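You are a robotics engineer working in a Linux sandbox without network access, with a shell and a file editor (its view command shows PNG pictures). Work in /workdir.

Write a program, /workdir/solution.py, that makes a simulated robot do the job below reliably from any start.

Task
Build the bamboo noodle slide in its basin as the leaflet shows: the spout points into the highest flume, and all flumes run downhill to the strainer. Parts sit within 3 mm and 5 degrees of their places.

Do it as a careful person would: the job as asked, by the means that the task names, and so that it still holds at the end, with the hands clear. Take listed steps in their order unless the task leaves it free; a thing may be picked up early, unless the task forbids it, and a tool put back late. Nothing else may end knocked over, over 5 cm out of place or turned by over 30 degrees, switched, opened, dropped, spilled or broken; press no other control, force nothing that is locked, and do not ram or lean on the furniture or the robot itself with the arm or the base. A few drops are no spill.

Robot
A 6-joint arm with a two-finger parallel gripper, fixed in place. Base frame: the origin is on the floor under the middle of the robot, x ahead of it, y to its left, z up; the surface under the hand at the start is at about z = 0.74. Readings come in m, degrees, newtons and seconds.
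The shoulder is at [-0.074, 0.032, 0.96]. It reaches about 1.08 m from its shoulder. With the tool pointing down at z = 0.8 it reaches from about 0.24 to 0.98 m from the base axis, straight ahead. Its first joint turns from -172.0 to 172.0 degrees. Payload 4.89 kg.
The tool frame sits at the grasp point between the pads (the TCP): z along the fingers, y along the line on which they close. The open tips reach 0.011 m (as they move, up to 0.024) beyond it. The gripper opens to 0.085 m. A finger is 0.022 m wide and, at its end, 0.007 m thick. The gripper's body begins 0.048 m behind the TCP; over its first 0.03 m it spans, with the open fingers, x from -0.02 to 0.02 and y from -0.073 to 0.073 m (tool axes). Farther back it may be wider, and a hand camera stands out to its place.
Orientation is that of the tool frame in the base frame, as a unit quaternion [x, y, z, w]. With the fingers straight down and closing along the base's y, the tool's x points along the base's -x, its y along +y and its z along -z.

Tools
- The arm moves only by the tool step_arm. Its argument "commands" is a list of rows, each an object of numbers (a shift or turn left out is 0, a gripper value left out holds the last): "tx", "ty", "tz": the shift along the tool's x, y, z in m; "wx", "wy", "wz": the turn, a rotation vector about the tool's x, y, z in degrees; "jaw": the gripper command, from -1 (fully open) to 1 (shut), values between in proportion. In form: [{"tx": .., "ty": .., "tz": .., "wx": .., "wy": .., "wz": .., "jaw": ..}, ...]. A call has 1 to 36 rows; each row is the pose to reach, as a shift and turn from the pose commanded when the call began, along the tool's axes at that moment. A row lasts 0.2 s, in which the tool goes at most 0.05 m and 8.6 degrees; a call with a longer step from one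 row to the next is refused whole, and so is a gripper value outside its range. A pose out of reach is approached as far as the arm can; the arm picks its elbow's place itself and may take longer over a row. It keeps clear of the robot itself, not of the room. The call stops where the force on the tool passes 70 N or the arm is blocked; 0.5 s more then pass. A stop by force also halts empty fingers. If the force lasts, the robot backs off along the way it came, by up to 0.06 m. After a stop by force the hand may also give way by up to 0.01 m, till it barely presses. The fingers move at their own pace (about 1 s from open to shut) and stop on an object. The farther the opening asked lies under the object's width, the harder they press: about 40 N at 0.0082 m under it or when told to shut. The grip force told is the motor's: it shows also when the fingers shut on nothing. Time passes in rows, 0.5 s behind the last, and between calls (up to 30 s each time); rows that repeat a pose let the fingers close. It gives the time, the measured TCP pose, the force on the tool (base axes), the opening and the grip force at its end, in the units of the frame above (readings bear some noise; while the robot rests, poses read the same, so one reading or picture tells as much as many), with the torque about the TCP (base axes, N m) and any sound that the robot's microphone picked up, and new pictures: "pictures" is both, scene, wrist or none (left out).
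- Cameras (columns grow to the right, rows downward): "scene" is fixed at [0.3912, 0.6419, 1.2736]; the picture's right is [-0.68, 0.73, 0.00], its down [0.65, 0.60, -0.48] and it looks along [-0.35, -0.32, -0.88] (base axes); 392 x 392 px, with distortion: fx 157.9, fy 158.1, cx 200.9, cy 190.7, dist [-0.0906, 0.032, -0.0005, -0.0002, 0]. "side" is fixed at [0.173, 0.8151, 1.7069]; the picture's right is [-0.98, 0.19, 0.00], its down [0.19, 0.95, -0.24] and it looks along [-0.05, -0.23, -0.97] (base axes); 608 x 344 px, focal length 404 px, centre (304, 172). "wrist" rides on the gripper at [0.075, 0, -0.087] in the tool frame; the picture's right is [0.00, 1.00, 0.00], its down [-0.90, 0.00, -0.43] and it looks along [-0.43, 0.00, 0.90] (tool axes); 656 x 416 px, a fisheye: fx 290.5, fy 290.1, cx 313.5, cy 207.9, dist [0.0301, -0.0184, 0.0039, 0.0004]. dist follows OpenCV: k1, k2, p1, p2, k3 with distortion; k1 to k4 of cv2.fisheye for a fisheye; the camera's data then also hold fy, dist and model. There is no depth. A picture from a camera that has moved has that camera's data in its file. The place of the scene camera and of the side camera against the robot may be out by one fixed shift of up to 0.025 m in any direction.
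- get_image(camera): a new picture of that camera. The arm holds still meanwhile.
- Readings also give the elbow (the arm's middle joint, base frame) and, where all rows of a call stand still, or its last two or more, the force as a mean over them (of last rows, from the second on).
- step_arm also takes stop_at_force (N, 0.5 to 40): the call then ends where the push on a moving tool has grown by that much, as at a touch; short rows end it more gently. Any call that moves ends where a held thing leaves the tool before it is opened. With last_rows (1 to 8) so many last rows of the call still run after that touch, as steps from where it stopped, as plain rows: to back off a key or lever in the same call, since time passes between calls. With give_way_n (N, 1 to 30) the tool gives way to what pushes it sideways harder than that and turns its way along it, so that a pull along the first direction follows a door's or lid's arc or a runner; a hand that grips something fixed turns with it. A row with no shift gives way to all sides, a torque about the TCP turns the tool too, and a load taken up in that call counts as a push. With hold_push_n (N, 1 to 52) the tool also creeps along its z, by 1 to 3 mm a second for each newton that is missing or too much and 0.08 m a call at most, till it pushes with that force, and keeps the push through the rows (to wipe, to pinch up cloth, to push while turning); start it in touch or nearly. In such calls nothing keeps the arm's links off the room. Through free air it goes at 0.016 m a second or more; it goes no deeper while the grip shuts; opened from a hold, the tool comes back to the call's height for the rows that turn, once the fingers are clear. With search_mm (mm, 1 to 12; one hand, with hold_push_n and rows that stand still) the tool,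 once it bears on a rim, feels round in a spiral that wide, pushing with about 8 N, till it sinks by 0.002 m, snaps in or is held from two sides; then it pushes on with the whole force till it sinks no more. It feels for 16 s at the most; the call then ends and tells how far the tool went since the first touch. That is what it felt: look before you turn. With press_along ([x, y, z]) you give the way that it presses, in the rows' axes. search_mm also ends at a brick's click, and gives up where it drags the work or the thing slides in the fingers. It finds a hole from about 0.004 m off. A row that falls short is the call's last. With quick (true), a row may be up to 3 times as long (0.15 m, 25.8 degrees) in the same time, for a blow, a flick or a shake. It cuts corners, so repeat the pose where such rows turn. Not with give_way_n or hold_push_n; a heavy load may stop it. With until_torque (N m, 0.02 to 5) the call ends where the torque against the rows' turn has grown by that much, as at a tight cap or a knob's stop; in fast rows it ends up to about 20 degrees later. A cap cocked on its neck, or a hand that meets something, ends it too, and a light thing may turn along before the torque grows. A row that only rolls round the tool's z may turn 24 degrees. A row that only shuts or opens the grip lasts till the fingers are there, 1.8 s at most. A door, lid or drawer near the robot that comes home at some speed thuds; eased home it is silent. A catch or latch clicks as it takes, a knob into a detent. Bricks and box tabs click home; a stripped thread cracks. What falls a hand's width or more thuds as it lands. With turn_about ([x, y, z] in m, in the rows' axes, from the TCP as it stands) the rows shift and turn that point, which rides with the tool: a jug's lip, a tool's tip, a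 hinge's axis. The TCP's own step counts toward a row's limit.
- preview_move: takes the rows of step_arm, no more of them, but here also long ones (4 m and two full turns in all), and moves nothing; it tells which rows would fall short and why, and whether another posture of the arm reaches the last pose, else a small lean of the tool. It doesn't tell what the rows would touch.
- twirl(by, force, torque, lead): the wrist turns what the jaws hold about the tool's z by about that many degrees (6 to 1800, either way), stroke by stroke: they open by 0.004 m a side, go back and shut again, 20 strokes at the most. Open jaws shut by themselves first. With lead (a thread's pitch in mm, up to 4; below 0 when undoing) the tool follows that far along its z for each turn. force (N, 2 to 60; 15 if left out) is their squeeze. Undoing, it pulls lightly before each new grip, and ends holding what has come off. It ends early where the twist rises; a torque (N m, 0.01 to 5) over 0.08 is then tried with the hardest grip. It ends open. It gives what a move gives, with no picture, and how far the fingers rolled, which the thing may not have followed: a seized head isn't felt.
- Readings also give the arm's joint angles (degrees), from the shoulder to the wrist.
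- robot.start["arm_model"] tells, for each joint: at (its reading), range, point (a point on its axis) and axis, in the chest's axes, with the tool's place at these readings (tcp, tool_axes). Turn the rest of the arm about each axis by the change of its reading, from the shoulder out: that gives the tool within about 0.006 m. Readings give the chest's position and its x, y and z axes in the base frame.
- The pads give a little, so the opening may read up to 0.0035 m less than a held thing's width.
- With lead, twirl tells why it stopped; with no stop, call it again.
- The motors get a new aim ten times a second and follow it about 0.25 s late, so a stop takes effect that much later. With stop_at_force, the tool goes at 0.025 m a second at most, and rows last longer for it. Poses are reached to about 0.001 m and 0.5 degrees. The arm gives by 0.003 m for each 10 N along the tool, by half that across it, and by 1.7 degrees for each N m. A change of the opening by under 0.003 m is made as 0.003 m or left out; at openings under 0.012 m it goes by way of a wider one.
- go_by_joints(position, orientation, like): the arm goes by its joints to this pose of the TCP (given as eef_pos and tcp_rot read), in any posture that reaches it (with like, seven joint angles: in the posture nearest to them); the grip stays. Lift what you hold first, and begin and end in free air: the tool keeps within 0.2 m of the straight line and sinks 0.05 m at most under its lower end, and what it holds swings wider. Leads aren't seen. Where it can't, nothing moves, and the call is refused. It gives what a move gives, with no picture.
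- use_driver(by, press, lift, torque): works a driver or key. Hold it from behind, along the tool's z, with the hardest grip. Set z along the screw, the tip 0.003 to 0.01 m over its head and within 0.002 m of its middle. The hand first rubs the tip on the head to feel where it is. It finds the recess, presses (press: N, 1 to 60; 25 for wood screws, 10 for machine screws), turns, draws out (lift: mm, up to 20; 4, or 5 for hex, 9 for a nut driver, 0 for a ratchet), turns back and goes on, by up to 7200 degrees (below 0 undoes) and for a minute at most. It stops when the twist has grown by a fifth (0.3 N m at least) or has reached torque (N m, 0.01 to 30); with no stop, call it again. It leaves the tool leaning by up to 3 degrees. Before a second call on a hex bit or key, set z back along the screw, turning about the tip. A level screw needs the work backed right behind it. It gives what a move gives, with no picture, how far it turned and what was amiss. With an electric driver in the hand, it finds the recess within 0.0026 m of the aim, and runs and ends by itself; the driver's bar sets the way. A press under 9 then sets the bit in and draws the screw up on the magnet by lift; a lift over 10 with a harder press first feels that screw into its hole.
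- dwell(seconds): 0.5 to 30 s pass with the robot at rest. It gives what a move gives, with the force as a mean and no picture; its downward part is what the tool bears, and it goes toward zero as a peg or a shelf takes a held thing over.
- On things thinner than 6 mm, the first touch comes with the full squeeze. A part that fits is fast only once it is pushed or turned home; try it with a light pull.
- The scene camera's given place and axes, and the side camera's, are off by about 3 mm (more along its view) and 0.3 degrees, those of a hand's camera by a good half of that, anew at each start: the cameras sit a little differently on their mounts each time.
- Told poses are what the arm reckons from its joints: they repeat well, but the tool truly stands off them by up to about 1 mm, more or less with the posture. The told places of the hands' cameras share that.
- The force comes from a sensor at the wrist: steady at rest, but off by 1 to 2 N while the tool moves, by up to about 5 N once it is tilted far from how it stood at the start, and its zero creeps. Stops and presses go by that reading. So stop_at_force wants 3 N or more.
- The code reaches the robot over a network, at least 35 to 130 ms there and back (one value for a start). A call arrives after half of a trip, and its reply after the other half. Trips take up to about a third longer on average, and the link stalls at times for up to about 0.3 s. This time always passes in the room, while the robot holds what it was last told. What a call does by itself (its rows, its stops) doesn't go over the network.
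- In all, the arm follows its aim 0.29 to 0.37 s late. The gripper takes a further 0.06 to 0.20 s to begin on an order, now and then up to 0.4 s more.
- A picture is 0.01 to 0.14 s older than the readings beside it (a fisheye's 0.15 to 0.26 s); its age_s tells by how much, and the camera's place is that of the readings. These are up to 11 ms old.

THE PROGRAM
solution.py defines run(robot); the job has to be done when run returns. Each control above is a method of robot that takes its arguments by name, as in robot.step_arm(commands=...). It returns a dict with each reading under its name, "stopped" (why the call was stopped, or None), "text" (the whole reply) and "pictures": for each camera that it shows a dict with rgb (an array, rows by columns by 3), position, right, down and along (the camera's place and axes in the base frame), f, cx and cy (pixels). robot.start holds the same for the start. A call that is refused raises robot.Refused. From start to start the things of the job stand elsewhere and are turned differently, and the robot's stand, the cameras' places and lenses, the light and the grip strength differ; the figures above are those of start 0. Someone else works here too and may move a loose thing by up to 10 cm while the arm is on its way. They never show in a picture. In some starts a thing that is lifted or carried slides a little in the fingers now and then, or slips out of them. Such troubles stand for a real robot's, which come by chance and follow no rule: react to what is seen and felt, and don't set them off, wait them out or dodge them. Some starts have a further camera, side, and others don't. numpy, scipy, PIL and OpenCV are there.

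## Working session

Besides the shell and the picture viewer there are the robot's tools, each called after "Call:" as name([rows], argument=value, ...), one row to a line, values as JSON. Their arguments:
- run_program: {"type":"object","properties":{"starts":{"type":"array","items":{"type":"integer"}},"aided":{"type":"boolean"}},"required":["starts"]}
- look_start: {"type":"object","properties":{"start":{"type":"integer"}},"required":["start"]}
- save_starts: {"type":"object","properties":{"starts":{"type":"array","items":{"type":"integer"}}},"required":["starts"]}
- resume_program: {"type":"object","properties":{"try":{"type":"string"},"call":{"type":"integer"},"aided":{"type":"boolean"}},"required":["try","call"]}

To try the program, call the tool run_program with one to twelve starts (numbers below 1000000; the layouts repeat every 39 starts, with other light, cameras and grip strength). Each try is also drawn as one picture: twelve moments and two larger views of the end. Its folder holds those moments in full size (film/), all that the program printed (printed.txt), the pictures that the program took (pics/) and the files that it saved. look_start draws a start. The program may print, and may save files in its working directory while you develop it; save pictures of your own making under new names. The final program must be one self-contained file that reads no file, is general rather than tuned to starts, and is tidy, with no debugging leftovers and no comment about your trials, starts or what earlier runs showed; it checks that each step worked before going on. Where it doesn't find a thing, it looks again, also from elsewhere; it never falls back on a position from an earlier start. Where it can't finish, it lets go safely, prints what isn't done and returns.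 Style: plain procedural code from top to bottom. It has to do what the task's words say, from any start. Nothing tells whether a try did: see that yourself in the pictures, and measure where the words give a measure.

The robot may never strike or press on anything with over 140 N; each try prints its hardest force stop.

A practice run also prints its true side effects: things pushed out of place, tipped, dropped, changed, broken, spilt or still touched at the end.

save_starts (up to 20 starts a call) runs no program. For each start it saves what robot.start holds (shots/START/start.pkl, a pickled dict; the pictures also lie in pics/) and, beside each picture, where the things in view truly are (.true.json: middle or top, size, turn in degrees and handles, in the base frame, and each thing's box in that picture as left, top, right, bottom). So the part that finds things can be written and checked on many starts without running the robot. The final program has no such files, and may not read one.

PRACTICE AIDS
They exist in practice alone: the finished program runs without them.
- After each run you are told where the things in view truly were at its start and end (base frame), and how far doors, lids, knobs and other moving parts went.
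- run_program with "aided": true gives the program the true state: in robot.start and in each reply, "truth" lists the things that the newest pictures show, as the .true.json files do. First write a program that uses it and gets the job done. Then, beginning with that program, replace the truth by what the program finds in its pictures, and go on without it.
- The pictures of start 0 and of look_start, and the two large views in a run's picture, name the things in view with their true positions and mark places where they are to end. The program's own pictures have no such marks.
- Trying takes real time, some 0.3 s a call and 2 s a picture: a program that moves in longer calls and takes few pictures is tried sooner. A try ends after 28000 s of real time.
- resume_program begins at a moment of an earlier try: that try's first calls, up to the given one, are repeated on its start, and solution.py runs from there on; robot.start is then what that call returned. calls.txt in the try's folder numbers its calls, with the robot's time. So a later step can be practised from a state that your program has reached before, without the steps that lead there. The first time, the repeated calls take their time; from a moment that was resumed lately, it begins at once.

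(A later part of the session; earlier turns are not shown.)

```bash
cd /workdir && cat src/a_model.py src/b_plan.py
```

```text
"""Builds the bamboo noodle slide in its basin, in the order of the leaflet.

The wrist camera finds the parts and measures them, on the table and in the
hand.  Every move is checked against a model of the hand, the arm and the
table.  Lengths are in metres, angles in degrees.
"""
import functools
import itertools

import cv2
import numpy as np
from scipy import ndimage
from scipy.spatial.transform import Rotation

# ---------------------------------------------------------------- the kit
# A part's frame has its origin in the middle of its underside and z up.
# A flume's x runs downhill, the cup's x along its spout.
POST_HEIGHT = {"short post": 0.028, "medium post": 0.070, "tall post": 0.112, "riser": 0.168}
POST_RADIUS = 0.013
FLUME_RIM = 0.0429
FLUME_SLOPE = 0.098
FLUME_FOOT = 0.040
FLUME_WALL = -0.0735  # the closed upper end
WIDTH = {**{kind: 0.026 for kind in POST_HEIGHT}, "flume": 0.042, "spout cup": 0.040, "strainer": 0.056}
ROUND = [*POST_HEIGHT, "strainer"]
BY_SIZE = ["flume", "strainer", "spout cup", "riser", "tall post", "medium post", "short post"]
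BASIN_SIZE = np.array([0.256, 0.211])
BASIN_FLOOR = 0.008
BASIN_PEGS = np.array([(78, -68), (-2, -68), (88, -26), (88, 54), (46, 62), (-34, 62), (-95, 62)]) / 1000
BASIN_RING = np.array([-0.059, -0.062])

# The leaflet's steps: part, place in the basin, height over its floor, turn.
STEPS = [
    ("strainer", BASIN_RING, 0.0, None),
    ("short post", BASIN_PEGS[0], 0.0, None),
    ("short post", BASIN_PEGS[1], 0.0, None),
    ("flume", BASIN_PEGS[0:2].mean(0), POST_HEIGHT["short post"], 180),
    ("medium post", BASIN_PEGS[2], 0.0, None),
    ("medium post", BASIN_PEGS[3], 0.0, None),
    ("flume", BASIN_PEGS[2:4].mean(0), POST_HEIGHT["medium post"], -90),
    ("tall post", BASIN_PEGS[4], 0.0, None),
    ("tall post", BASIN_PEGS[5], 0.0, None),
    ("flume", BASIN_PEGS[4:6].mean(0), POST_HEIGHT["tall post"], 0),
    ("riser", BASIN_PEGS[6], 0.0, None),
    ("spout cup", BASIN_PEGS[6], POST_HEIGHT["riser"], 0),
]

RESTS_UNDER = {1: 3, 2: 3, 4: 6, 5: 6, 7: 9, 8: 9, 10: 11}

# How a part rests when it has tipped over: turns about z, y and x.
TIPPED = {**{kind: [(0, 90, 0)] for kind in ROUND}, "flume": [(0, 0, 78), (0, 0, -78)],
          "spout cup": [(73, 90, 0), (-73, 90, 0)]}

# How far off a first guess of a pose may be, in mm along and degrees about x, y and z.
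STANDING = (10, 10, 0, 0, 0, 10)
FALLEN = (10, 10, 6, 10, 10, 10)
SEATED = (1, 1, 4, 2, 2, 4)
MOUNT = (2, 2, 2, 0.2, 0.2, 0.2)

# ---------------------------------------------------------------- the robot
OPEN = 0.085
ROWS_PER_CALL = 20
TABLE_HEIGHT = 0.74
UPPER_ARM, FOREARM, ARM_OFFSET, WRIST_LINK, TOOL_LENGTH = 0.425, 0.392, 0.134, 0.100, 0.242
CAMERA = np.array([0.075, 0, -0.087])
HAND_CORNERS = np.array([(0, 0.072, -0.07, 1), (0, -0.072, -0.07, 1), (0, 0.05, 0.01, 1), (0, -0.05, 0.01, 1),
                         (0.1, 0, -0.08, 1), (0.1, 0, -0.135, 1), (-0.058, 0, -0.1, 1)])
MAST = np.array([-0.135, -0.185])  # from the first joint's axis
APPROACH, RELEASE = 0.016, 0.010  # how much wider than a part the fingers open
HOVER, LIFT, SIGHT, NEAR = 0.055, 0.018, 0.035, 0.016  # heights over a grasp or a place
HIGH = 0.33
NUDGES = np.array([(0, 0, 0), (0, 0, 0), (2, 0, 0), (-2, 0, 0), (0, 2, 0), (0, -2, 0)]) / 1000

# Stands for pictures: along the basin, toward the leaflet, over the table, and the hand's turn.
OVERVIEW = [(0.17, 0.04, HIGH, 0), (0.17, -0.12, HIGH, 0), (0, -0.10, HIGH, 0), (-0.17, -0.12, HIGH, 0),
            (-0.17, 0.04, HIGH, 0)]
SECOND_LOOKS = [[(x, y, 0.26, yaw) for x, y, yaw in ((-0.22, 0.05, 45), (-0.22, -0.18, 0), (0, -0.22, 0),
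                                                     (0.22, -0.18, 0), (0.22, 0.05, -45), (0, 0, 0))],
                [(x, y, HIGH, yaw) for x, y, yaw in ((0.15, 0, -90), (0.15, -0.2, -90), (0, -0.1, -90),
                                                     (0, -0.1, 90), (-0.15, -0.2, 90), (-0.15, 0, 90))]]
CLOSE_LOOKS = [(0, 0, 0.17, yaw) for yaw in (-70, 0, 90)]
UP = np.array([0.0, 0.0, 1.0])
FINGERS_DOWN = np.diag([1.0, -1.0, -1.0])


# ---------------------------------------------------------------- geometry
def turn(axis, degrees):
    return Rotation.from_rotvec(np.multiply.outer(degrees, axis), degrees=True).as_matrix()


def spin(degrees):
    return turn(UP, degrees)


def unit(v):
    return v / np.maximum(np.linalg.norm(v, axis=-1, keepdims=True), 1e-12)


def frame(p=(0, 0, 0), R=np.eye(3)):
    T = np.eye(4)
    T[:3, :3], T[:3, 3] = R, p
    return T


def shifted(T, shift):
    return frame(T[:3, 3] + shift, T[:3, :3])


def apply(T, points):
    return points @ T[:3, :3].T + T[:3, 3]


def angle_between(a, b):
    return np.degrees(np.arccos(np.clip(np.sum(unit(a) * unit(b), axis=-1), -1, 1)))


def heading(v):
    return np.degrees(np.arctan2(v[..., 1], v[..., 0]))


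def wrap(degrees):
    return (degrees + 180) % 360 - 180


def plane_grid(centre, radius, pitch, z):
    steps = np.arange(-radius, radius + pitch / 2, pitch)
    x, y = np.meshgrid(centre[0] + steps, centre[1] + steps)
    return np.dstack([x, y, np.full(x.shape, z)])


def circle(radius, z, n, centre=(0, 0)):
    a = (np.arange(n) + 0.5) * 2 * np.pi / n
    return np.stack([centre[0] + radius * np.cos(a), centre[1] + radius * np.sin(a), np.full(n, z)], 1)


# ---------------------------------------------------------------- room for the hand
def tip_travel(width):
    """How far the fingertips have come forward at this opening."""
    return np.sqrt(0.0575 ** 2 - (width / 2 - 0.005) ** 2) - 0.0436


def hand_boxes(width):
    """Middles and half sizes of boxes that cover the hand, in the tool frame."""
    e, h = tip_travel(width), width / 2
    boxes = [(-0.020, 0.020, -0.040, 0.040, -0.100, -0.048), (-0.039, 0.039, -0.028, 0.028, -0.24, -0.085),
             (-0.028, 0.028, -0.039, 0.039, -0.24, -0.085), (0.030, 0.100, -0.020, 0.020, -0.135, -0.078),
             (-0.058, -0.030, -0.025, 0.025, -0.125, -0.078)]
    for x, inner, outer, back, front in ((0.011, h, h + 0.008, e - 0.005, e + 0.011),
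                                         (0.011, h, h + 0.014, e - 0.027, e - 0.005),
                                         (0.020, h, h + 0.031, -0.055, e - 0.025),
                                         (0.015, 0.030, 0.072, -0.097, -0.048)):
        boxes += [(-x, x, inner, outer, back, front), (-x, x, -outer, -inner, back, front)]
    boxes = np.array(boxes)
    return (boxes[:, 1::2] + boxes[:, ::2]) / 2, (boxes[:, 1::2] - boxes[:, ::2]) / 2


def balls(kind, T):
    """Rows of x, y, z and radius that cover a thing at the pose T."""
    if kind in POST_HEIGHT:
        rows = [(0, 0, z, POST_RADIUS) for z in np.arange(POST_HEIGHT[kind] - 0.002, 0.004, -0.007)]
    elif kind == "flume":
        rows = [(x, y, FLUME_RIM - x * FLUME_SLOPE - z, 0.008) for x in np.linspace(-0.069, 0.069, 15)
                for y, z in ((-0.014, 0.006), (0, 0.013), (0.014, 0.006))]
        rows += [(x, 0, 0.011, 0.013) for x in (-FLUME_FOOT, FLUME_FOOT)]
    elif kind == "spout cup":
        rows = [(*p, 0.008) for z in (0.007, 0.023, 0.039) for p in circle(0.013, z, 9)]
        rows += [(x, 0, 0.030 - 0.3 * x, 0.007) for x in (0.025, 0.035, 0.044)]
    elif kind == "strainer":
        rows = [(*p, 0.008) for z in (0.007, 0.027) for p in circle(0.021, z, 14)]
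    elif kind == "basin":
        rows = [(x, y, 0.017, 0.005) for x in np.linspace(-0.128, 0.128, 33) for y in (-0.107, 0.107)]
        rows += [(x, y, 0.017, 0.005) for x in (-0.129, 0.129) for y in np.linspace(-0.1, 0.1, 26)]
        rows += [(x, y, 0.014, 0.006) for x, y in BASIN_PEGS]
    elif kind == "leaflet":
        rows = [(x, 0.589 * s + 0.022, 0.808 * s - 0.016, 0.032) for x in np.linspace(-0.185, 0.185, 14)
                for s in np.linspace(0.02, 0.305, 11)]
        rows += [(0, 50.193, 0.2, 50)]  # the wall that it leans on
    else:  # the robot's stand and foot
        rows = [(x, 0.080, -0.175, 0.03) for x in np.linspace(-0.15, 0.085, 9)]
        rows += [(0.085, y, -0.175, 0.03) for y in np.linspace(-0.2, 0.05, 9)]
        rows += [(0, 0, z, 0.08) for z in (-0.12, -0.06, 0.0)]
    rows = np.array(rows, float)
    rows[:, :3] = apply(T, rows[:, :3])
    return rows


def things_but(world, *left_out):
    """The known things, without some."""
    things = [world["basin"], world["leaflet"], *world["parts"]]
    return [thing for thing in things if thing and not any(thing is other for other in left_out)]


def obstacles(world, without=None):
    rows = [balls(thing["kind"], thing["pose"]) for thing in things_but(world, without)]
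    return np.vstack([balls("stand", frame(world["shoulder"])), *rows])


def arm_posture(world, poses):
    """For tool poses: whether the arm reaches them, its first and last joint, and points on its wrist."""
    z = poses[:, :3, 2]
    wrist = poses[:, :3, 3] - TOOL_LENGTH * z - world["shoulder"]
    radius = np.maximum(np.hypot(wrist[:, 0], wrist[:, 1]), ARM_OFFSET + 1e-6)
    first = np.arctan2(wrist[:, 1], wrist[:, 0]) - np.arcsin(ARM_OFFSET / radius)
    out = np.stack([np.cos(first), np.sin(first), 0 * first], 1)
    side = np.cross(UP, out)
    link = np.cross(side, z)
    bend = np.linalg.norm(link, axis=1)
    link = unit(link)
    last = np.degrees(np.arctan2(-np.sum(link * poses[:, :3, 1], 1), np.sum(link * poses[:, :3, 0], 1)))
    forearm_end = wrist + WRIST_LINK * link - ARM_OFFSET * side
    ahead, reach = np.sum(forearm_end * out, 1), np.linalg.norm(forearm_end, axis=1)
    cosine = (UPPER_ARM ** 2 + reach ** 2 - FOREARM ** 2) / (2 * UPPER_ARM * reach)
    lift = np.arctan2(ahead, forearm_end[:, 2]) - np.arccos(np.clip(cosine, -1, 1))
    upper_arm = np.sin(lift)[:, None] * out + np.outer(np.cos(lift), UP)
    forearm = forearm_end - UPPER_ARM * upper_arm
    fold = np.degrees(np.arctan2(np.sum(np.cross(forearm, link) * side, 1), np.sum(forearm * link, 1))) % 360
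    hand = HAND_CORNERS @ poses[:, :3].transpose(0, 2, 1) - (world["shoulder"] + ARM_OFFSET * side)[:, None]
    along = np.clip(hand @ upper_arm[:, :, None], 0, UPPER_ARM)
    arm_gap = np.linalg.norm(hand - along * upper_arm[:, None], axis=2).min(1)
    mast_ahead, mast_side = out[:, :2] @ MAST, side[:, :2] @ MAST
    mast_gap = np.hypot(np.maximum(np.minimum(UPPER_ARM * np.sin(lift), 0) - mast_ahead, 0),
                        mast_side - np.clip(mast_side, 0, 0.14))
    over_stand = (forearm_end[:, 2] < -0.07) & (ahead < 0.24)
    good = ((reach > 0.162) & (reach < 0.806) & (ahead > 0.06) & (np.abs(last) < 168) & (fold < 250)
            & (bend > 0.35) & (arm_gap > 0.1) & (mast_gap > 0.116) & ~over_stand)
    joints = np.stack([wrist, wrist + WRIST_LINK * link, forearm_end], 1) + world["shoulder"]
    return good, np.degrees(first), last, joints


def clearance(world, poses, width, things, load=None):
    """The smallest gap between the things and the hand, the wrist or the load, for each tool pose."""
    middle, half = hand_boxes(width)
    gaps = np.full(len(poses), 0.04)
    for i, (T, joints) in enumerate(zip(poses, arm_posture(world, poses)[3])):
        local = (things[:, :3] - T[:3, 3]) @ T[:3, :3]
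        near = np.all(np.abs(local - (0.02, 0, -0.1)) < np.add((0.11, 0.10, 0.16), things[:, 3:]), axis=1)
        if near.any():
            d = np.abs(local[near, None] - middle) - half
            d = np.linalg.norm(np.maximum(d, 0), axis=2) + np.minimum(d.max(2), 0) - things[near, 3:]
            gaps[i] = min(gaps[i], d.min())
        d = np.linalg.norm(things[:, None, :3] - joints, axis=2) - things[:, 3:] - 0.065
        gaps[i] = min(gaps[i], d.min(), joints[:, 2].min() - 0.065 - world["table"])
        if load is not None:
            near = np.all((local > load[:, :3].min(0) - 0.08) & (local < load[:, :3].max(0) + 0.08), axis=1)
            if near.any():
                d = np.linalg.norm(local[near, None] - load[:, :3], axis=2) - things[near, 3:] - load[:, 3]
                gaps[i] = min(gaps[i], d.min())
    return gaps


def height_over_table(world, poses, width, load=None):
    middle, half = hand_boxes(width)
    up = poses[:, 2, :3]
    low = (up @ middle.T - np.abs(up) @ half.T).min(1)
    if load is not None:
        low = np.minimum(low, (up @ load[:, :3].T - load[:, 3]).min(1))
    return poses[:, 2, 3] + low - world["table"]


# ---------------------------------------------------------------- routes
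def to_state(world, T):
    """A tool pose as position, lean and turn, with the turn in the range of the last joint."""
    back = -T[:3, 2]
    lean = unit(np.cross(UP, back)) * angle_between(UP, back)
    yaw = heading(Rotation.from_rotvec(-lean, degrees=True).apply(T[:3, 0]))
    _, first, last, _ = arm_posture(world, T[None])
    near = 180 + first[0] - last[0]
    return np.r_[T[:3, 3], lean[:2], near + wrap(yaw - near)]


def to_poses(states):
    poses = np.tile(np.eye(4), (len(states), 1, 1))
    lean = Rotation.from_rotvec(states[:, 3:6] * (1, 1, 0), degrees=True).as_matrix()
    poses[:, :3, :3], poses[:, :3, 3] = lean @ spin(states[:, 5]) @ FINGERS_DOWN, states[:, :3]
    return poses


def between(a, b, step, step_turn, ease=False):
    """Tool poses on the way from state a (left out) to state b."""
    d = b - a
    n = int(np.ceil(max(np.linalg.norm(d[:3]) / step, (np.hypot(d[3], d[4]) + abs(d[5])) / step_turn, 1)))
    t = np.arange(1, n + 1) / n
    return to_poses(a + np.outer(t * t * (3 - 2 * t) if ease else t, d))


def routes(world, start, goal, width, things, load=None):
    """Yields lists of states that lead up, across and down from one tool pose to another."""
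    margin = 0.015
    a, b = to_state(world, start), to_state(world, goal)
    at_ends = np.minimum(clearance(world, np.array([start, goal]), width, things, load) - 0.001, margin)
    needs = (at_ends[0], margin, at_ends[1])
    rng = np.random.default_rng(0)
    low, high = sorted((a[2], b[2]))
    heights = np.r_[np.arange(low, high, 0.02), np.arange(high, max(high + 0.01, 1.16), 0.015)]
    if load is None:  # an empty hand goes over all parts, should one have been moved
        heights = sorted(heights, key=lambda z: max(z - world["table"] - 0.23, 9 * (world["table"] + 0.23 - z)))
    for z in heights:
        checks = 0
        for k in range(25):
            via = np.array([a, b])
            via[:, 2] = np.maximum(via[:, 2], z)
            via[:, :2] += rng.normal(0, 0.005 * k, (2, 2)) * (rng.random((2, 1)) < 0.7)
            path = [a, *via, b]
            legs = {i: between(path[i], path[i + 1], 0.015, 8) for i in (1, 0, 2)
                    if np.abs(path[i + 1] - path[i]).max() > 1e-6}
            if not all(arm_posture(world, leg)[0].all() for leg in legs.values()):
                continue
            if 1 in legs and height_over_table(world, legs[1], width, load).min() < 0.010:
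                break
            if all(clearance(world, leg[part::4], width, things, load).min(initial=1) >= needs[i]
                   for part in range(4) for i, leg in legs.items()):
                yield [a] + [path[i + 1] for i in sorted(legs)]
                continue
            checks += 1
            if k == 0 or checks == 3:
                break


def low_routes(world, start, goal, width, things, load):
    """Routes for a load, direct or round by a point over the table.  Those that keep it lowest come first."""
    def burden(route):
        places = np.array(route)[:, :3]
        return np.linalg.norm(np.diff(places, axis=0), axis=1) @ ((places[1:, 2] + places[:-1, 2]) / 2 - level)

    a, b = to_state(world, start), to_state(world, goal)
    level = min(a[2], b[2]) - 0.06
    found = list(itertools.islice(routes(world, start, goal, width, things, load), 1))
    cells = plane_grid((a + b) / 2, 0.24, 0.04, a[2] + 0.025).reshape(-1, 3)
    for cell in sorted(cells, key=lambda cell: burden([a[:3], cell, b[:3]])):
        if found and burden([a[:3], cell, b[:3]]) > 0.9 * min(map(burden, found)):
            break
        gone, left = np.linalg.norm(cell - a[:3]), np.linalg.norm(cell - b[:3])
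        via = to_poses(np.r_[cell, (left * a[3:] + gone * b[3:]) / (gone + left)][None])
        if (in_kit_area(world, cell[None]) and arm_posture(world, via)[0].all()
                and clearance(world, via, width, things, load).min() > 0.02):
            there = next(routes(world, start, via[0], width, things, load), None)
            onward = there and next(routes(world, via[0], goal, width, things, load), None)
            if onward:
                found.append(there + onward[1:])
    return sorted(found, key=burden)


# ---------------------------------------------------------------- grasps and plans
@functools.cache
def grasps(kind, tipped, laid_down):
    """Tool poses in the frame of a part, the width that they grip, and how awkward each is.

    A part that has tipped over is taken with the fingertips and at a slant, so that the hand can stand it up.
    A flume is then held by its end wall, or by a foot if it is only to be laid down elsewhere.
    """
    around, leans, rolls, shifts = range(0, 360, 10), (0, 12, -12, 24, -24), (0,), [(0, 0)]
    width, bite = WIDTH[kind], 0.019  # the fingertips reach that far past the spot
    if tipped:
        leans, bite = (40, -40, 50, -50, 60, -60, 70, -70, 85, -85), 0.010
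        if kind in POST_HEIGHT:
            spot, bite = frame((POST_HEIGHT[kind] - 0.012) * UP), 0.003
            shifts += [(0, -z) for z in (0.02, 0.045, 0.07) if z < POST_HEIGHT[kind] - 0.03]
        elif kind == "flume" and laid_down:
            spot, bite = frame((-FLUME_FOOT, 0, 0.011)), 0.004
            around, leans, width = (90, -90), (78, -78, 90, -90), 0.024
        elif kind == "flume":
            spot = frame(FLUME_RIM * UP, turn((0, 1, 0), np.degrees(FLUME_SLOPE))) @ frame((FLUME_WALL, 0, 0))
            around, leans, width = (90, -90), (20, -20, 28, -28, 36, -36), 0.004
        else:
            spot = frame((0.027 if kind == "strainer" else 0.043) * UP)
    elif kind in POST_HEIGHT:
        spot, leans = frame(max(POST_HEIGHT[kind] - 0.014, 0.025) * UP), leans + (36, -36)
        shifts += [(0, 0.008)] if kind != "short post" else []
    elif kind == "flume":
        spot, around, rolls = frame((FLUME_RIM + 0.003) * UP), (0, 180), (0, 8, -8, 16, -16)
        shifts += [(x, -x * FLUME_SLOPE) for x in (0.015, -0.015, 0.03, -0.03)]
    elif kind == "spout cup":
        spot, around = frame(0.038 * UP), (0, 180, 20, -20, 160, -160, 40, -40, 140, -140)
    else:
        spot = frame(0.032 * UP)
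    yaw, lean, roll, x, z = np.array([(y, l, r, *s) for y in around for l in leans for r in rolls for s in shifts]).T
    holds = np.tile(np.eye(4), (len(yaw), 1, 1))
    holds[:, :3, :3] = spin(yaw) @ turn((0, 1, 0), lean) @ turn((1, 0, 0), roll) @ FINGERS_DOWN
    holds[:, :3, 3] = np.stack([x, 0 * x, z], 1) - (tip_travel(width) + 0.011 - bite) * holds[:, :3, 2]
    spout_hidden = (kind == "spout cup") * (np.abs(wrap(yaw)) > 90)
    return spot @ holds, width, 0.15 * np.abs(lean) + 0.5 * np.abs(roll) + 150 * np.hypot(x, z) + 4 * spout_hidden


def step_pose(world, step):
    _, xy, z, yaw = STEPS[step]
    return world["basin"]["pose"] @ frame((*xy, BASIN_FLOOR + z), spin(yaw or 0))


def alike(kind, pose):
    """The poses in which an upright part looks the same as in this one."""
    return np.array([pose @ frame(R=spin(yaw)) for yaw in (range(0, 360, 15) if kind in ROUND else [0])])


def room_above(world, poses, width, things, way=UP):
    """The smallest gap on the straight way down to each tool pose; negative where the arm can't go."""
    gaps = np.full(len(poses), 0.04)
    for height in (0, HOVER, HOVER / 2):
        live = np.flatnonzero(gaps > 0)
        raised = poses.copy()
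        raised[:, :3, 3] += height * way
        raised = raised[live]
        good = arm_posture(world, raised)[0] & (height_over_table(world, raised, width) > 0.003)
        gaps[live[~good]] = -1
        gaps[live[good]] = np.minimum(gaps[live[good]], clearance(world, raised[good], width, things))
    return gaps


def sight(tool, target, things):
    """From 0 to 1: how well the things keep out of the camera's line of sight to a point."""
    line = np.linspace(target, apply(tool, CAMERA), 16)[3:]
    return np.clip(gap_between(np.c_[line, np.zeros(len(line))], things) / 0.012, 0, 1)


def best_goal(world, goals, hold, width, things, tool):
    """The goal with most room, the best sight and the least turn from a tool pose, and its merit; or None."""
    places = goals @ hold
    room = room_above(world, places, width + RELEASE, things)
    merits = 1000 * np.minimum(room, 0.008)
    merits -= 0.01 * np.abs(arm_posture(world, places)[2] - arm_posture(world, tool[None])[2])
    merits[room <= 0.002] = -np.inf
    for i in np.flatnonzero(room > 0.002):
        merits[i] += 3 * sight(shifted(places[i], NEAR * UP), goals[i, :3, 3] + NEAR * UP, things)
    return (goals[np.argmax(merits)], merits.max()) if room.max() > 0.002 else None


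def is_tipped(pose):
    return pose[2, 2] < 0.7


def plan_transfer(world, part, goals):
    """The best way to hold a part so as to take it and set it down at one of the goals, or None."""
    things = obstacles(world, part)
    tipped = is_tipped(part["pose"])
    holds, width, awkward = grasps(part["kind"], tipped, is_tipped(goals[0]))
    picks = part["pose"] @ holds
    ways = -picks[:, :3, 2] if tipped else np.tile(UP, (len(picks), 1))
    gaps = room_above(world, picks, width + APPROACH, things, ways)
    merits = 1000 * np.minimum(gaps, 0.010) - awkward - 0.005 * np.abs(arm_posture(world, picks)[2])
    merits -= 100 * tipped * np.abs(picks[:, 2, 1])  # the fingers should close level
    for tried in part.get("tried", []):  # another side is worth a try where one has failed
        merits -= 5 * (np.sum(picks[:, :3, :3] * tried[:3, :3], (1, 2)) > 2.7)
    for i in np.flatnonzero(gaps > 0.002):
        merits[i] += sum(2 * sight(shifted(picks[i], z * ways[i]), picks[i, :3, 3], things) for z in (0, HOVER))
    plans = []
    for i in [i for i in np.argsort(-merits) if gaps[i] > 0.002]:
        best = best_goal(world, goals, holds[i], width, things, picks[i])
        if best:
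            plans.append({"part": part, "hold": holds[i], "way": ways[i], "width": width, "goals": goals,
                          "goal": best[0], "merit": merits[i] + best[1]})
        if len(plans) == 30:
            break
    for plan in sorted(plans, key=lambda plan: -plan["merit"]):
        pick, place = part["pose"] @ plan["hold"], plan["goal"] @ plan["hold"]
        load = balls(part["kind"], np.linalg.inv(plan["hold"]))
        hover = shifted(pick, HOVER * plan["way"])
        if (any(routes(world, shifted(pick, LIFT * UP), shifted(place, SIGHT * UP), width, things, load))
                and any(routes(world, world["tool"], hover, width + APPROACH, obstacles(world)))):
            return plan
    return None


def gap_between(a, b):
    """The smallest gap between two sets of balls."""
    return (np.linalg.norm(a[:, None, :3] - b[:, :3], axis=2) - a[:, 3:] - b[:, 3]).min()


def off_basin(world, pose):
    """How far outside the basin's walls a pose lies."""
    return np.max(np.abs(np.linalg.inv(world["basin"]["pose"]) @ pose)[:2, 3] - BASIN_SIZE / 2)


def plan_step(world, step):
    """The best plan that brings a loose part straight to the place of a step, or None."""
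    kind, pose = STEPS[step][0], step_pose(world, step)
    space = np.vstack([balls(kind, shifted(pose, z * UP)) for z in (0, SIGHT / 2, SIGHT)])
    loose = [part for part in world["parts"] if part["step"] is None]
    in_the_way = [part for part in loose if gap_between(space, balls(part["kind"], part["pose"])) < 0.002]
    plans = [plan_transfer(world, part, alike(kind, pose)) for part in loose
             if part["kind"] == kind and all(other is part for other in in_the_way)]
    plans = [{**plan, "step": step} for plan in plans if plan]
    urgency = 200 if kind == "flume" else 20  # what lies next to the basin gets hemmed in as the slide grows
    return max(plans, key=lambda plan: plan["merit"] - urgency * off_basin(world, plan["part"]["pose"]), default=None)


def in_kit_area(world, points):
    return all(cv2.pointPolygonTest(world["kit area"], point, False) > 0 for point in points[:, :2].tolist())


def free_places(world, part, tilt=np.eye(3)):
    """Poses for a part on the table, where the kit lay; those with most room around come first."""
    rest = frame(-(shape(part["kind"])["quads"] @ tilt[2]).min() * UP, tilt)
    things = obstacles(world, part)
    things = things[things[:, 2] - things[:, 3] < world["table"] + 0.2]
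    ranked = []
    for cell in plane_grid(world["basin"]["pose"][:3, 3], 0.36, 0.03, world["table"]).reshape(-1, 3):
        if off_basin(world, frame(cell)) < 0.025:
            continue
        for yaw in [0] if part["kind"] in ROUND and not is_tipped(rest) else range(0, 360, 30):
            pose = frame(cell, spin(yaw)) @ rest
            space = balls(part["kind"], pose)
            if in_kit_area(world, space[::3]):
                ranked.append((min(gap_between(space[::2], things), 0.05)
                               - 0.05 * np.linalg.norm(cell - part["pose"][:3, 3]), pose))
    return [pose for merit, pose in sorted(ranked, key=lambda entry: -entry[0]) if merit > 0]


def covered(world, part):
    """Whether another part sits on this one."""
    return any(other["step"] == RESTS_UNDER.get(part["step"], -1) for other in world["parts"])


def plan_detour(world, step):
    """A plan to set a part aside, the step's own or one in its way, after which the step can be done; or None."""
    kind = STEPS[step][0]
    wanted = [part for part in world["parts"] if part["kind"] == kind and part["step"] is None]
    spots = [part["pose"][:3, 3] for part in wanted] + [step_pose(world, step)[:3, 3]]
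    movable = [part for part in world["parts"] if not covered(world, part)]
    movable.sort(key=lambda part: (part["step"] is not None, np.linalg.norm(spots - part["pose"][:3, 3], axis=1).min()))
    for part in movable:
        others = [other for other in world["parts"] if other is not part]
        if not any(part is other for other in wanted) and not plan_step({**world, "parts": others}, step):
            continue
        places = free_places(world, part)[:30]
        if is_tipped(part["pose"]):
            places += free_places(world, part, part["pose"][:3, :3])[:600:5]
        for pose in places:
            plan = plan_transfer(world, part, alike(part["kind"], pose))
            if plan and plan_step({**world, "parts": others + [{**part, "pose": pose, "step": None}]}, step):
                return {**plan, "step": None}
    return None


def plan_clearing(world, step):
    """A plan to stand a fallen part of a step up anywhere, or else to take a loose part away from it; or None."""
    loose = [part for part in world["parts"] if part["step"] is None]
    for wanted in [part for part in loose if part["kind"] == STEPS[step][0]]:
        space = balls(wanted["kind"], wanted["pose"])
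        gaps = [gap_between(space, balls(part["kind"], part["pose"])) for part in loose]
        for gap, part in sorted(zip(gaps, loose), key=lambda entry: entry[0]):
            if part is wanted:
                places = free_places(world, part)[::5] if is_tipped(part["pose"]) else []
            else:
                places = [pose for pose in (free_places(world, part) if gap < 0.09 else [])
                          if gap_between(space, balls(part["kind"], pose)) > 0.11]
            for pose in places[:20]:
                plan = plan_transfer(world, part, alike(part["kind"], pose))
                if plan:
                    return {**plan, "step": None}
    return None


def plan_drag(world, step):
    """A fallen post of a step, and two tool poses between which it can be drawn lengthwise into the open; or None."""
    kind, ways = STEPS[step][0], []
    for part in world["parts"]:
        if part["kind"] == kind and kind in POST_HEIGHT and is_tipped(part["pose"]):
            things = obstacles(world, part)
            for length in np.arange(-0.16, 0.17, 0.02):
                shifts = np.linspace(0, length * part["pose"][:3, 2] * (1, 1, 0), 9)
                spaces = [balls(kind, shifted(part["pose"], shift)) for shift in shifts]
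                gaps = [gap_between(space, things) for space in spaces]
                if (min(gaps) > min(gaps[0], 0) - 0.005 and gaps[-1] > gaps[0] + 0.005
                        and in_kit_area(world, spaces[-1].mean(0, keepdims=True))):
                    ways.append((gaps[-1], part, shifts, things))
    for _, part, shifts, things in sorted(ways, key=lambda way: -way[0]):
        for lean in (0, 12, 24):
            holds = []
            for share, yaw, toward in np.ndindex(3, 12, 8 if lean else 1):
                R = turn(spin(45 * toward)[:, 0], lean) @ spin(30 * yaw) @ FINGERS_DOWN
                tips = apply(part["pose"], (0.25 + 0.25 * share) * POST_HEIGHT[kind] * UP) + POST_RADIUS * UP
                holds.append([frame(tips + shift - (tip_travel(0) + 0.011) * R[:, 2], R) for shift in shifts])
            room = [room_above(world, np.array(poses), 0, things).min() for poses in holds]
            if max(room) > 0.003:
                return part, *holds[np.argmax(room)][::len(shifts) - 1]
    return None
```

```bash
cd /workdir && cat src/c_move.py src/d_shape.py
```

```text
# ---------------------------------------------------------------- moving
class Setback(Exception):
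    """Things are not as they were thought to be."""


def tool_pose(reply):
    return frame(reply["eef_pos"], Rotation.from_quat(reply["tcp_rot"]).as_matrix())


def forget(world, part):
    world["parts"] = [other for other in world["parts"] if other is not part]


def take_in(world, reply):
    world["tool"], world["opening"] = tool_pose(reply), reply["gripper_width"]
    if world["held"]:
        world["held"]["pose"] = world["tool"] @ world["in hand"]
        if world["opening"] < world["grip"] - min(0.008, 0.6 * world["grip"]):
            lost, world["held"] = world["held"], None
            forget(world, lost)
            raise Setback(f"the {lost['kind']} slipped out of the fingers")


def to_rows(world, poses):
    moves = np.linalg.inv(world["tool"]) @ np.array(poses)
    values = np.c_[moves[:, :3, 3], Rotation.from_matrix(moves[:, :3, :3]).as_rotvec(degrees=True)]
    return [dict(zip(("tx", "ty", "tz", "wx", "wy", "wz"), row)) for row in values.tolist()]


def send(robot, world, poses, opening=None, **options):
    """Runs through tool poses, one a row.  True where nothing stopped the arm."""
    for first in range(0, len(poses), ROWS_PER_CALL):
        rows = to_rows(world, poses[first:first + ROWS_PER_CALL])
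        if opening is not None:
            rows[0]["jaw"] = float(np.clip(1 - 2 * opening / OPEN, -1, 1))
        reply = robot.step_arm(commands=rows, **options)
        take_in(world, reply)
        if reply["stopped"] or "stopped in row" in reply["text"] or "out of reach" in reply["text"]:
            return False
    return True


def glide(robot, world, goal):
    """A straight, eased move."""
    poses = between(to_state(world, world["tool"]), to_state(world, goal), 0.015, 5, ease=True)
    if not send(robot, world, [*poses, goal]):
        raise Setback("the arm was stopped")


def feel_down(robot, world, depth, force, way=UP):
    """Lowers the hand slowly.  True where it came to bear on something."""
    steps = np.linspace(0, depth, int(depth / 0.003) + 2)[1:]
    return not send(robot, world, [shifted(world["tool"], -z * way) for z in steps], stop_at_force=force)


def rise(robot, world, height):
    glide(robot, world, shifted(world["tool"], height * UP))


def travel(robot, world, goal, opening=None):
    """Goes to a tool pose by a way that keeps the hand and its load clear.  False where there is none."""
    held = world["held"]
    load = balls(held["kind"], world["in hand"]) if held else None
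    trip = (world, world["tool"], goal, max(world["opening"], opening or 0), obstacles(world, held), load)
    found = itertools.chain(low_routes(*trip) if held else [], routes(*trip))
    for route in itertools.islice(found, 50):
        poses = [T for a, b in zip(route, route[1:]) for T in between(a, b, 0.022 if held else 0.031, 5, ease=True)]
        poses.append(goal)
        if "fall short" not in robot.preview_move(commands=to_rows(world, poses[:ROWS_PER_CALL]))["text"]:
            if not send(robot, world, poses, opening):
                raise Setback("the arm was stopped")
            return True
    return False


def set_opening(robot, world, opening):
    send(robot, world, [world["tool"]], opening)


# ---------------------------------------------------------------- shapes
# A surface is a pair of arrays: quadrilaterals and their colours.  Profiles are in mm.
GREEN, STRAW, BROWN, WHITE, GREY, PAPER = range(1, 7)


def skin(grid, colours, T=np.eye(4)):
    """The bands between the rows of a grid of points, cut up into short pieces."""
    rows, paints = [grid[0]], []
    for a, b, colour in zip(grid, grid[1:], colours):
        n = int(np.linalg.norm(b - a, axis=1).max() // 9) + 1
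        rows += [a + (b - a) * k / n for k in range(1, n + 1)]
        paints += [colour] * n
    grid = apply(T, np.array(rows) / 1000)
    quads = np.stack([grid[:-1, :-1], grid[:-1, 1:], grid[1:, 1:], grid[1:, :-1]], 2)
    return quads.reshape(-1, 4, 3), np.repeat(paints, grid.shape[1] - 1)


def lathe(profile, colours, T=np.eye(4), n=24, arc=360):
    """Turns rows of radius and height about z."""
    radius, height = np.array(profile, float).T
    a = np.radians(np.linspace(0, arc, n + 1))
    grid = np.stack([np.outer(radius, np.cos(a)), np.outer(radius, np.sin(a)), np.outer(height, np.ones(n + 1))], 2)
    return skin(grid, np.broadcast_to(colours, len(profile) - 1), T)


def post_surfaces(height):
    profile, colours = [(0, 0), (13, 0)], [GREEN]
    for node in np.arange(34.8, height - 10, 42):
        profile += [(13, node - 2), (13.9, node), (13, node + 2)]
        colours += [GREEN, STRAW, STRAW]
    profile += [(radius, height + z) for radius, z in ((13, 0), (5, 0), (5, 8.2), (3, 10.8), (0, 10.8))]
    return [lathe(profile, colours + [GREEN, GREEN, STRAW, STRAW, STRAW])]


def flume_surfaces():
    outer, inner, end, wall = 21.1, 17.4, 75.6, -71.5
    T = frame((0.0012, 0, FLUME_RIM), turn((0, 1, 0), 5.6) @ np.array([[0, 0, 1], [-1, 0, 0], [0, -1, 0]]))
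    pipe = [(0, -end), (outer, -end), (outer, end), (inner, end), (inner, wall), (0, wall)]
    rim = np.array([[(outer, 0, end), (inner, 0, end)], [(outer, 0, -end), (inner, 0, wall)],
                    [(-outer, 0, -end), (-inner, 0, wall)], [(-outer, 0, end), (-inner, 0, end)]])
    feet = [lathe([(0, 0), (11.9, 0), (11.9, 12), (10.4, 24 - 1000 * x * FLUME_SLOPE)], BROWN, frame((x, 0, 0)))
            for x in (-FLUME_FOOT, FLUME_FOOT)]
    return [lathe(pipe, [STRAW, GREEN, STRAW, STRAW, STRAW], T, 16, 180), skin(rim, [STRAW] * 3, T), *feet]


def basin_surfaces():
    square = np.array([(1, -1), (1, 1), (-1, 1), (-1, -1), (1, -1)])
    square = np.vstack([np.linspace(a, b, 20, endpoint=False) for a, b in zip(square, square[1:])] + [square[:1]])
    loops = [(128.1, 105.6, 0), (128.1, 105.6, 19.5), (124.5, 102.2, 19.5), (124.5, 102.2, 8), (0, 0, 8)]
    tray = skin(np.array([np.c_[square * (x, y), np.full(len(square), z)] for x, y, z in loops]), [GREY] * 4)
    ring = lathe([(28.9, 0), (28.9, 5.9), (25.8, 5.9), (25.8, 0)], WHITE, frame((*BASIN_RING, BASIN_FLOOR)), 36)
    peg = [(4.6, 0), (4.6, 9.1), (3, 13.3), (0, 13.3)]
    return [tray, ring] + [lathe(peg, WHITE, frame((*xy, BASIN_FLOOR)), 16) for xy in BASIN_PEGS]


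def surfaces_of(kind):
    if kind in POST_HEIGHT:
        return post_surfaces(1000 * POST_HEIGHT[kind])
    if kind == "flume":
        return flume_surfaces()
    if kind == "spout cup":
        return [lathe([(0, 0), (20, 0), (20, 45.6), (16.7, 45.6), (16.7, 17.9), (0, 17.9)], BROWN, n=32),
                lathe([(5.4, 19), (5.4, 49), (0, 49)], GREEN, frame((0, 0, 0.0272), turn((0, 1, 0), 100)), 16)]
    if kind == "strainer":
        return [lathe([(0, 0), (22.9, 0), (22.9, 8.2), (27.9, 8.2), (28.6, 34.6), (24, 34.6), (24, 11), (0, 11)],
                      BROWN, n=36)]
    if kind == "basin":
        return basin_surfaces()
    sheet = np.array([[(x, 0.589 * s, 0.808 * s) for x in np.linspace(-210, 210, 29)] for s in (0, 328)])
    return [skin(sheet, [PAPER])]


@functools.cache
def shape(kind):
    """The faces of a thing and their edges, with the face that lies across each edge."""
    quads, colours = (np.concatenate(arrays) for arrays in zip(*surfaces_of(kind)))
    areas = np.cross(quads[:, 2] - quads[:, 0], quads[:, 3] - quads[:, 1]) / 2
    ends = np.stack([quads, np.roll(quads, -1, 1)], 2).reshape(-1, 2, 3)
    keys = np.unique(np.round(ends.mean(1) * 1e5 + 0.123), axis=0, return_inverse=True)[1].ravel()
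    faces = np.arange(len(keys)) // 4
    across = np.where(np.bincount(keys)[keys] == 2, np.bincount(keys, faces)[keys] - faces, faces).astype(int)
    real = np.linalg.norm(ends[:, 1] - ends[:, 0], axis=1) > 1e-5
    return {"quads": quads, "colours": colours, "middles": quads.mean(1), "normals": unit(areas),
            "areas": np.linalg.norm(areas, axis=1), "ends": ends[real], "faces": faces[real], "across": across[real]}
```

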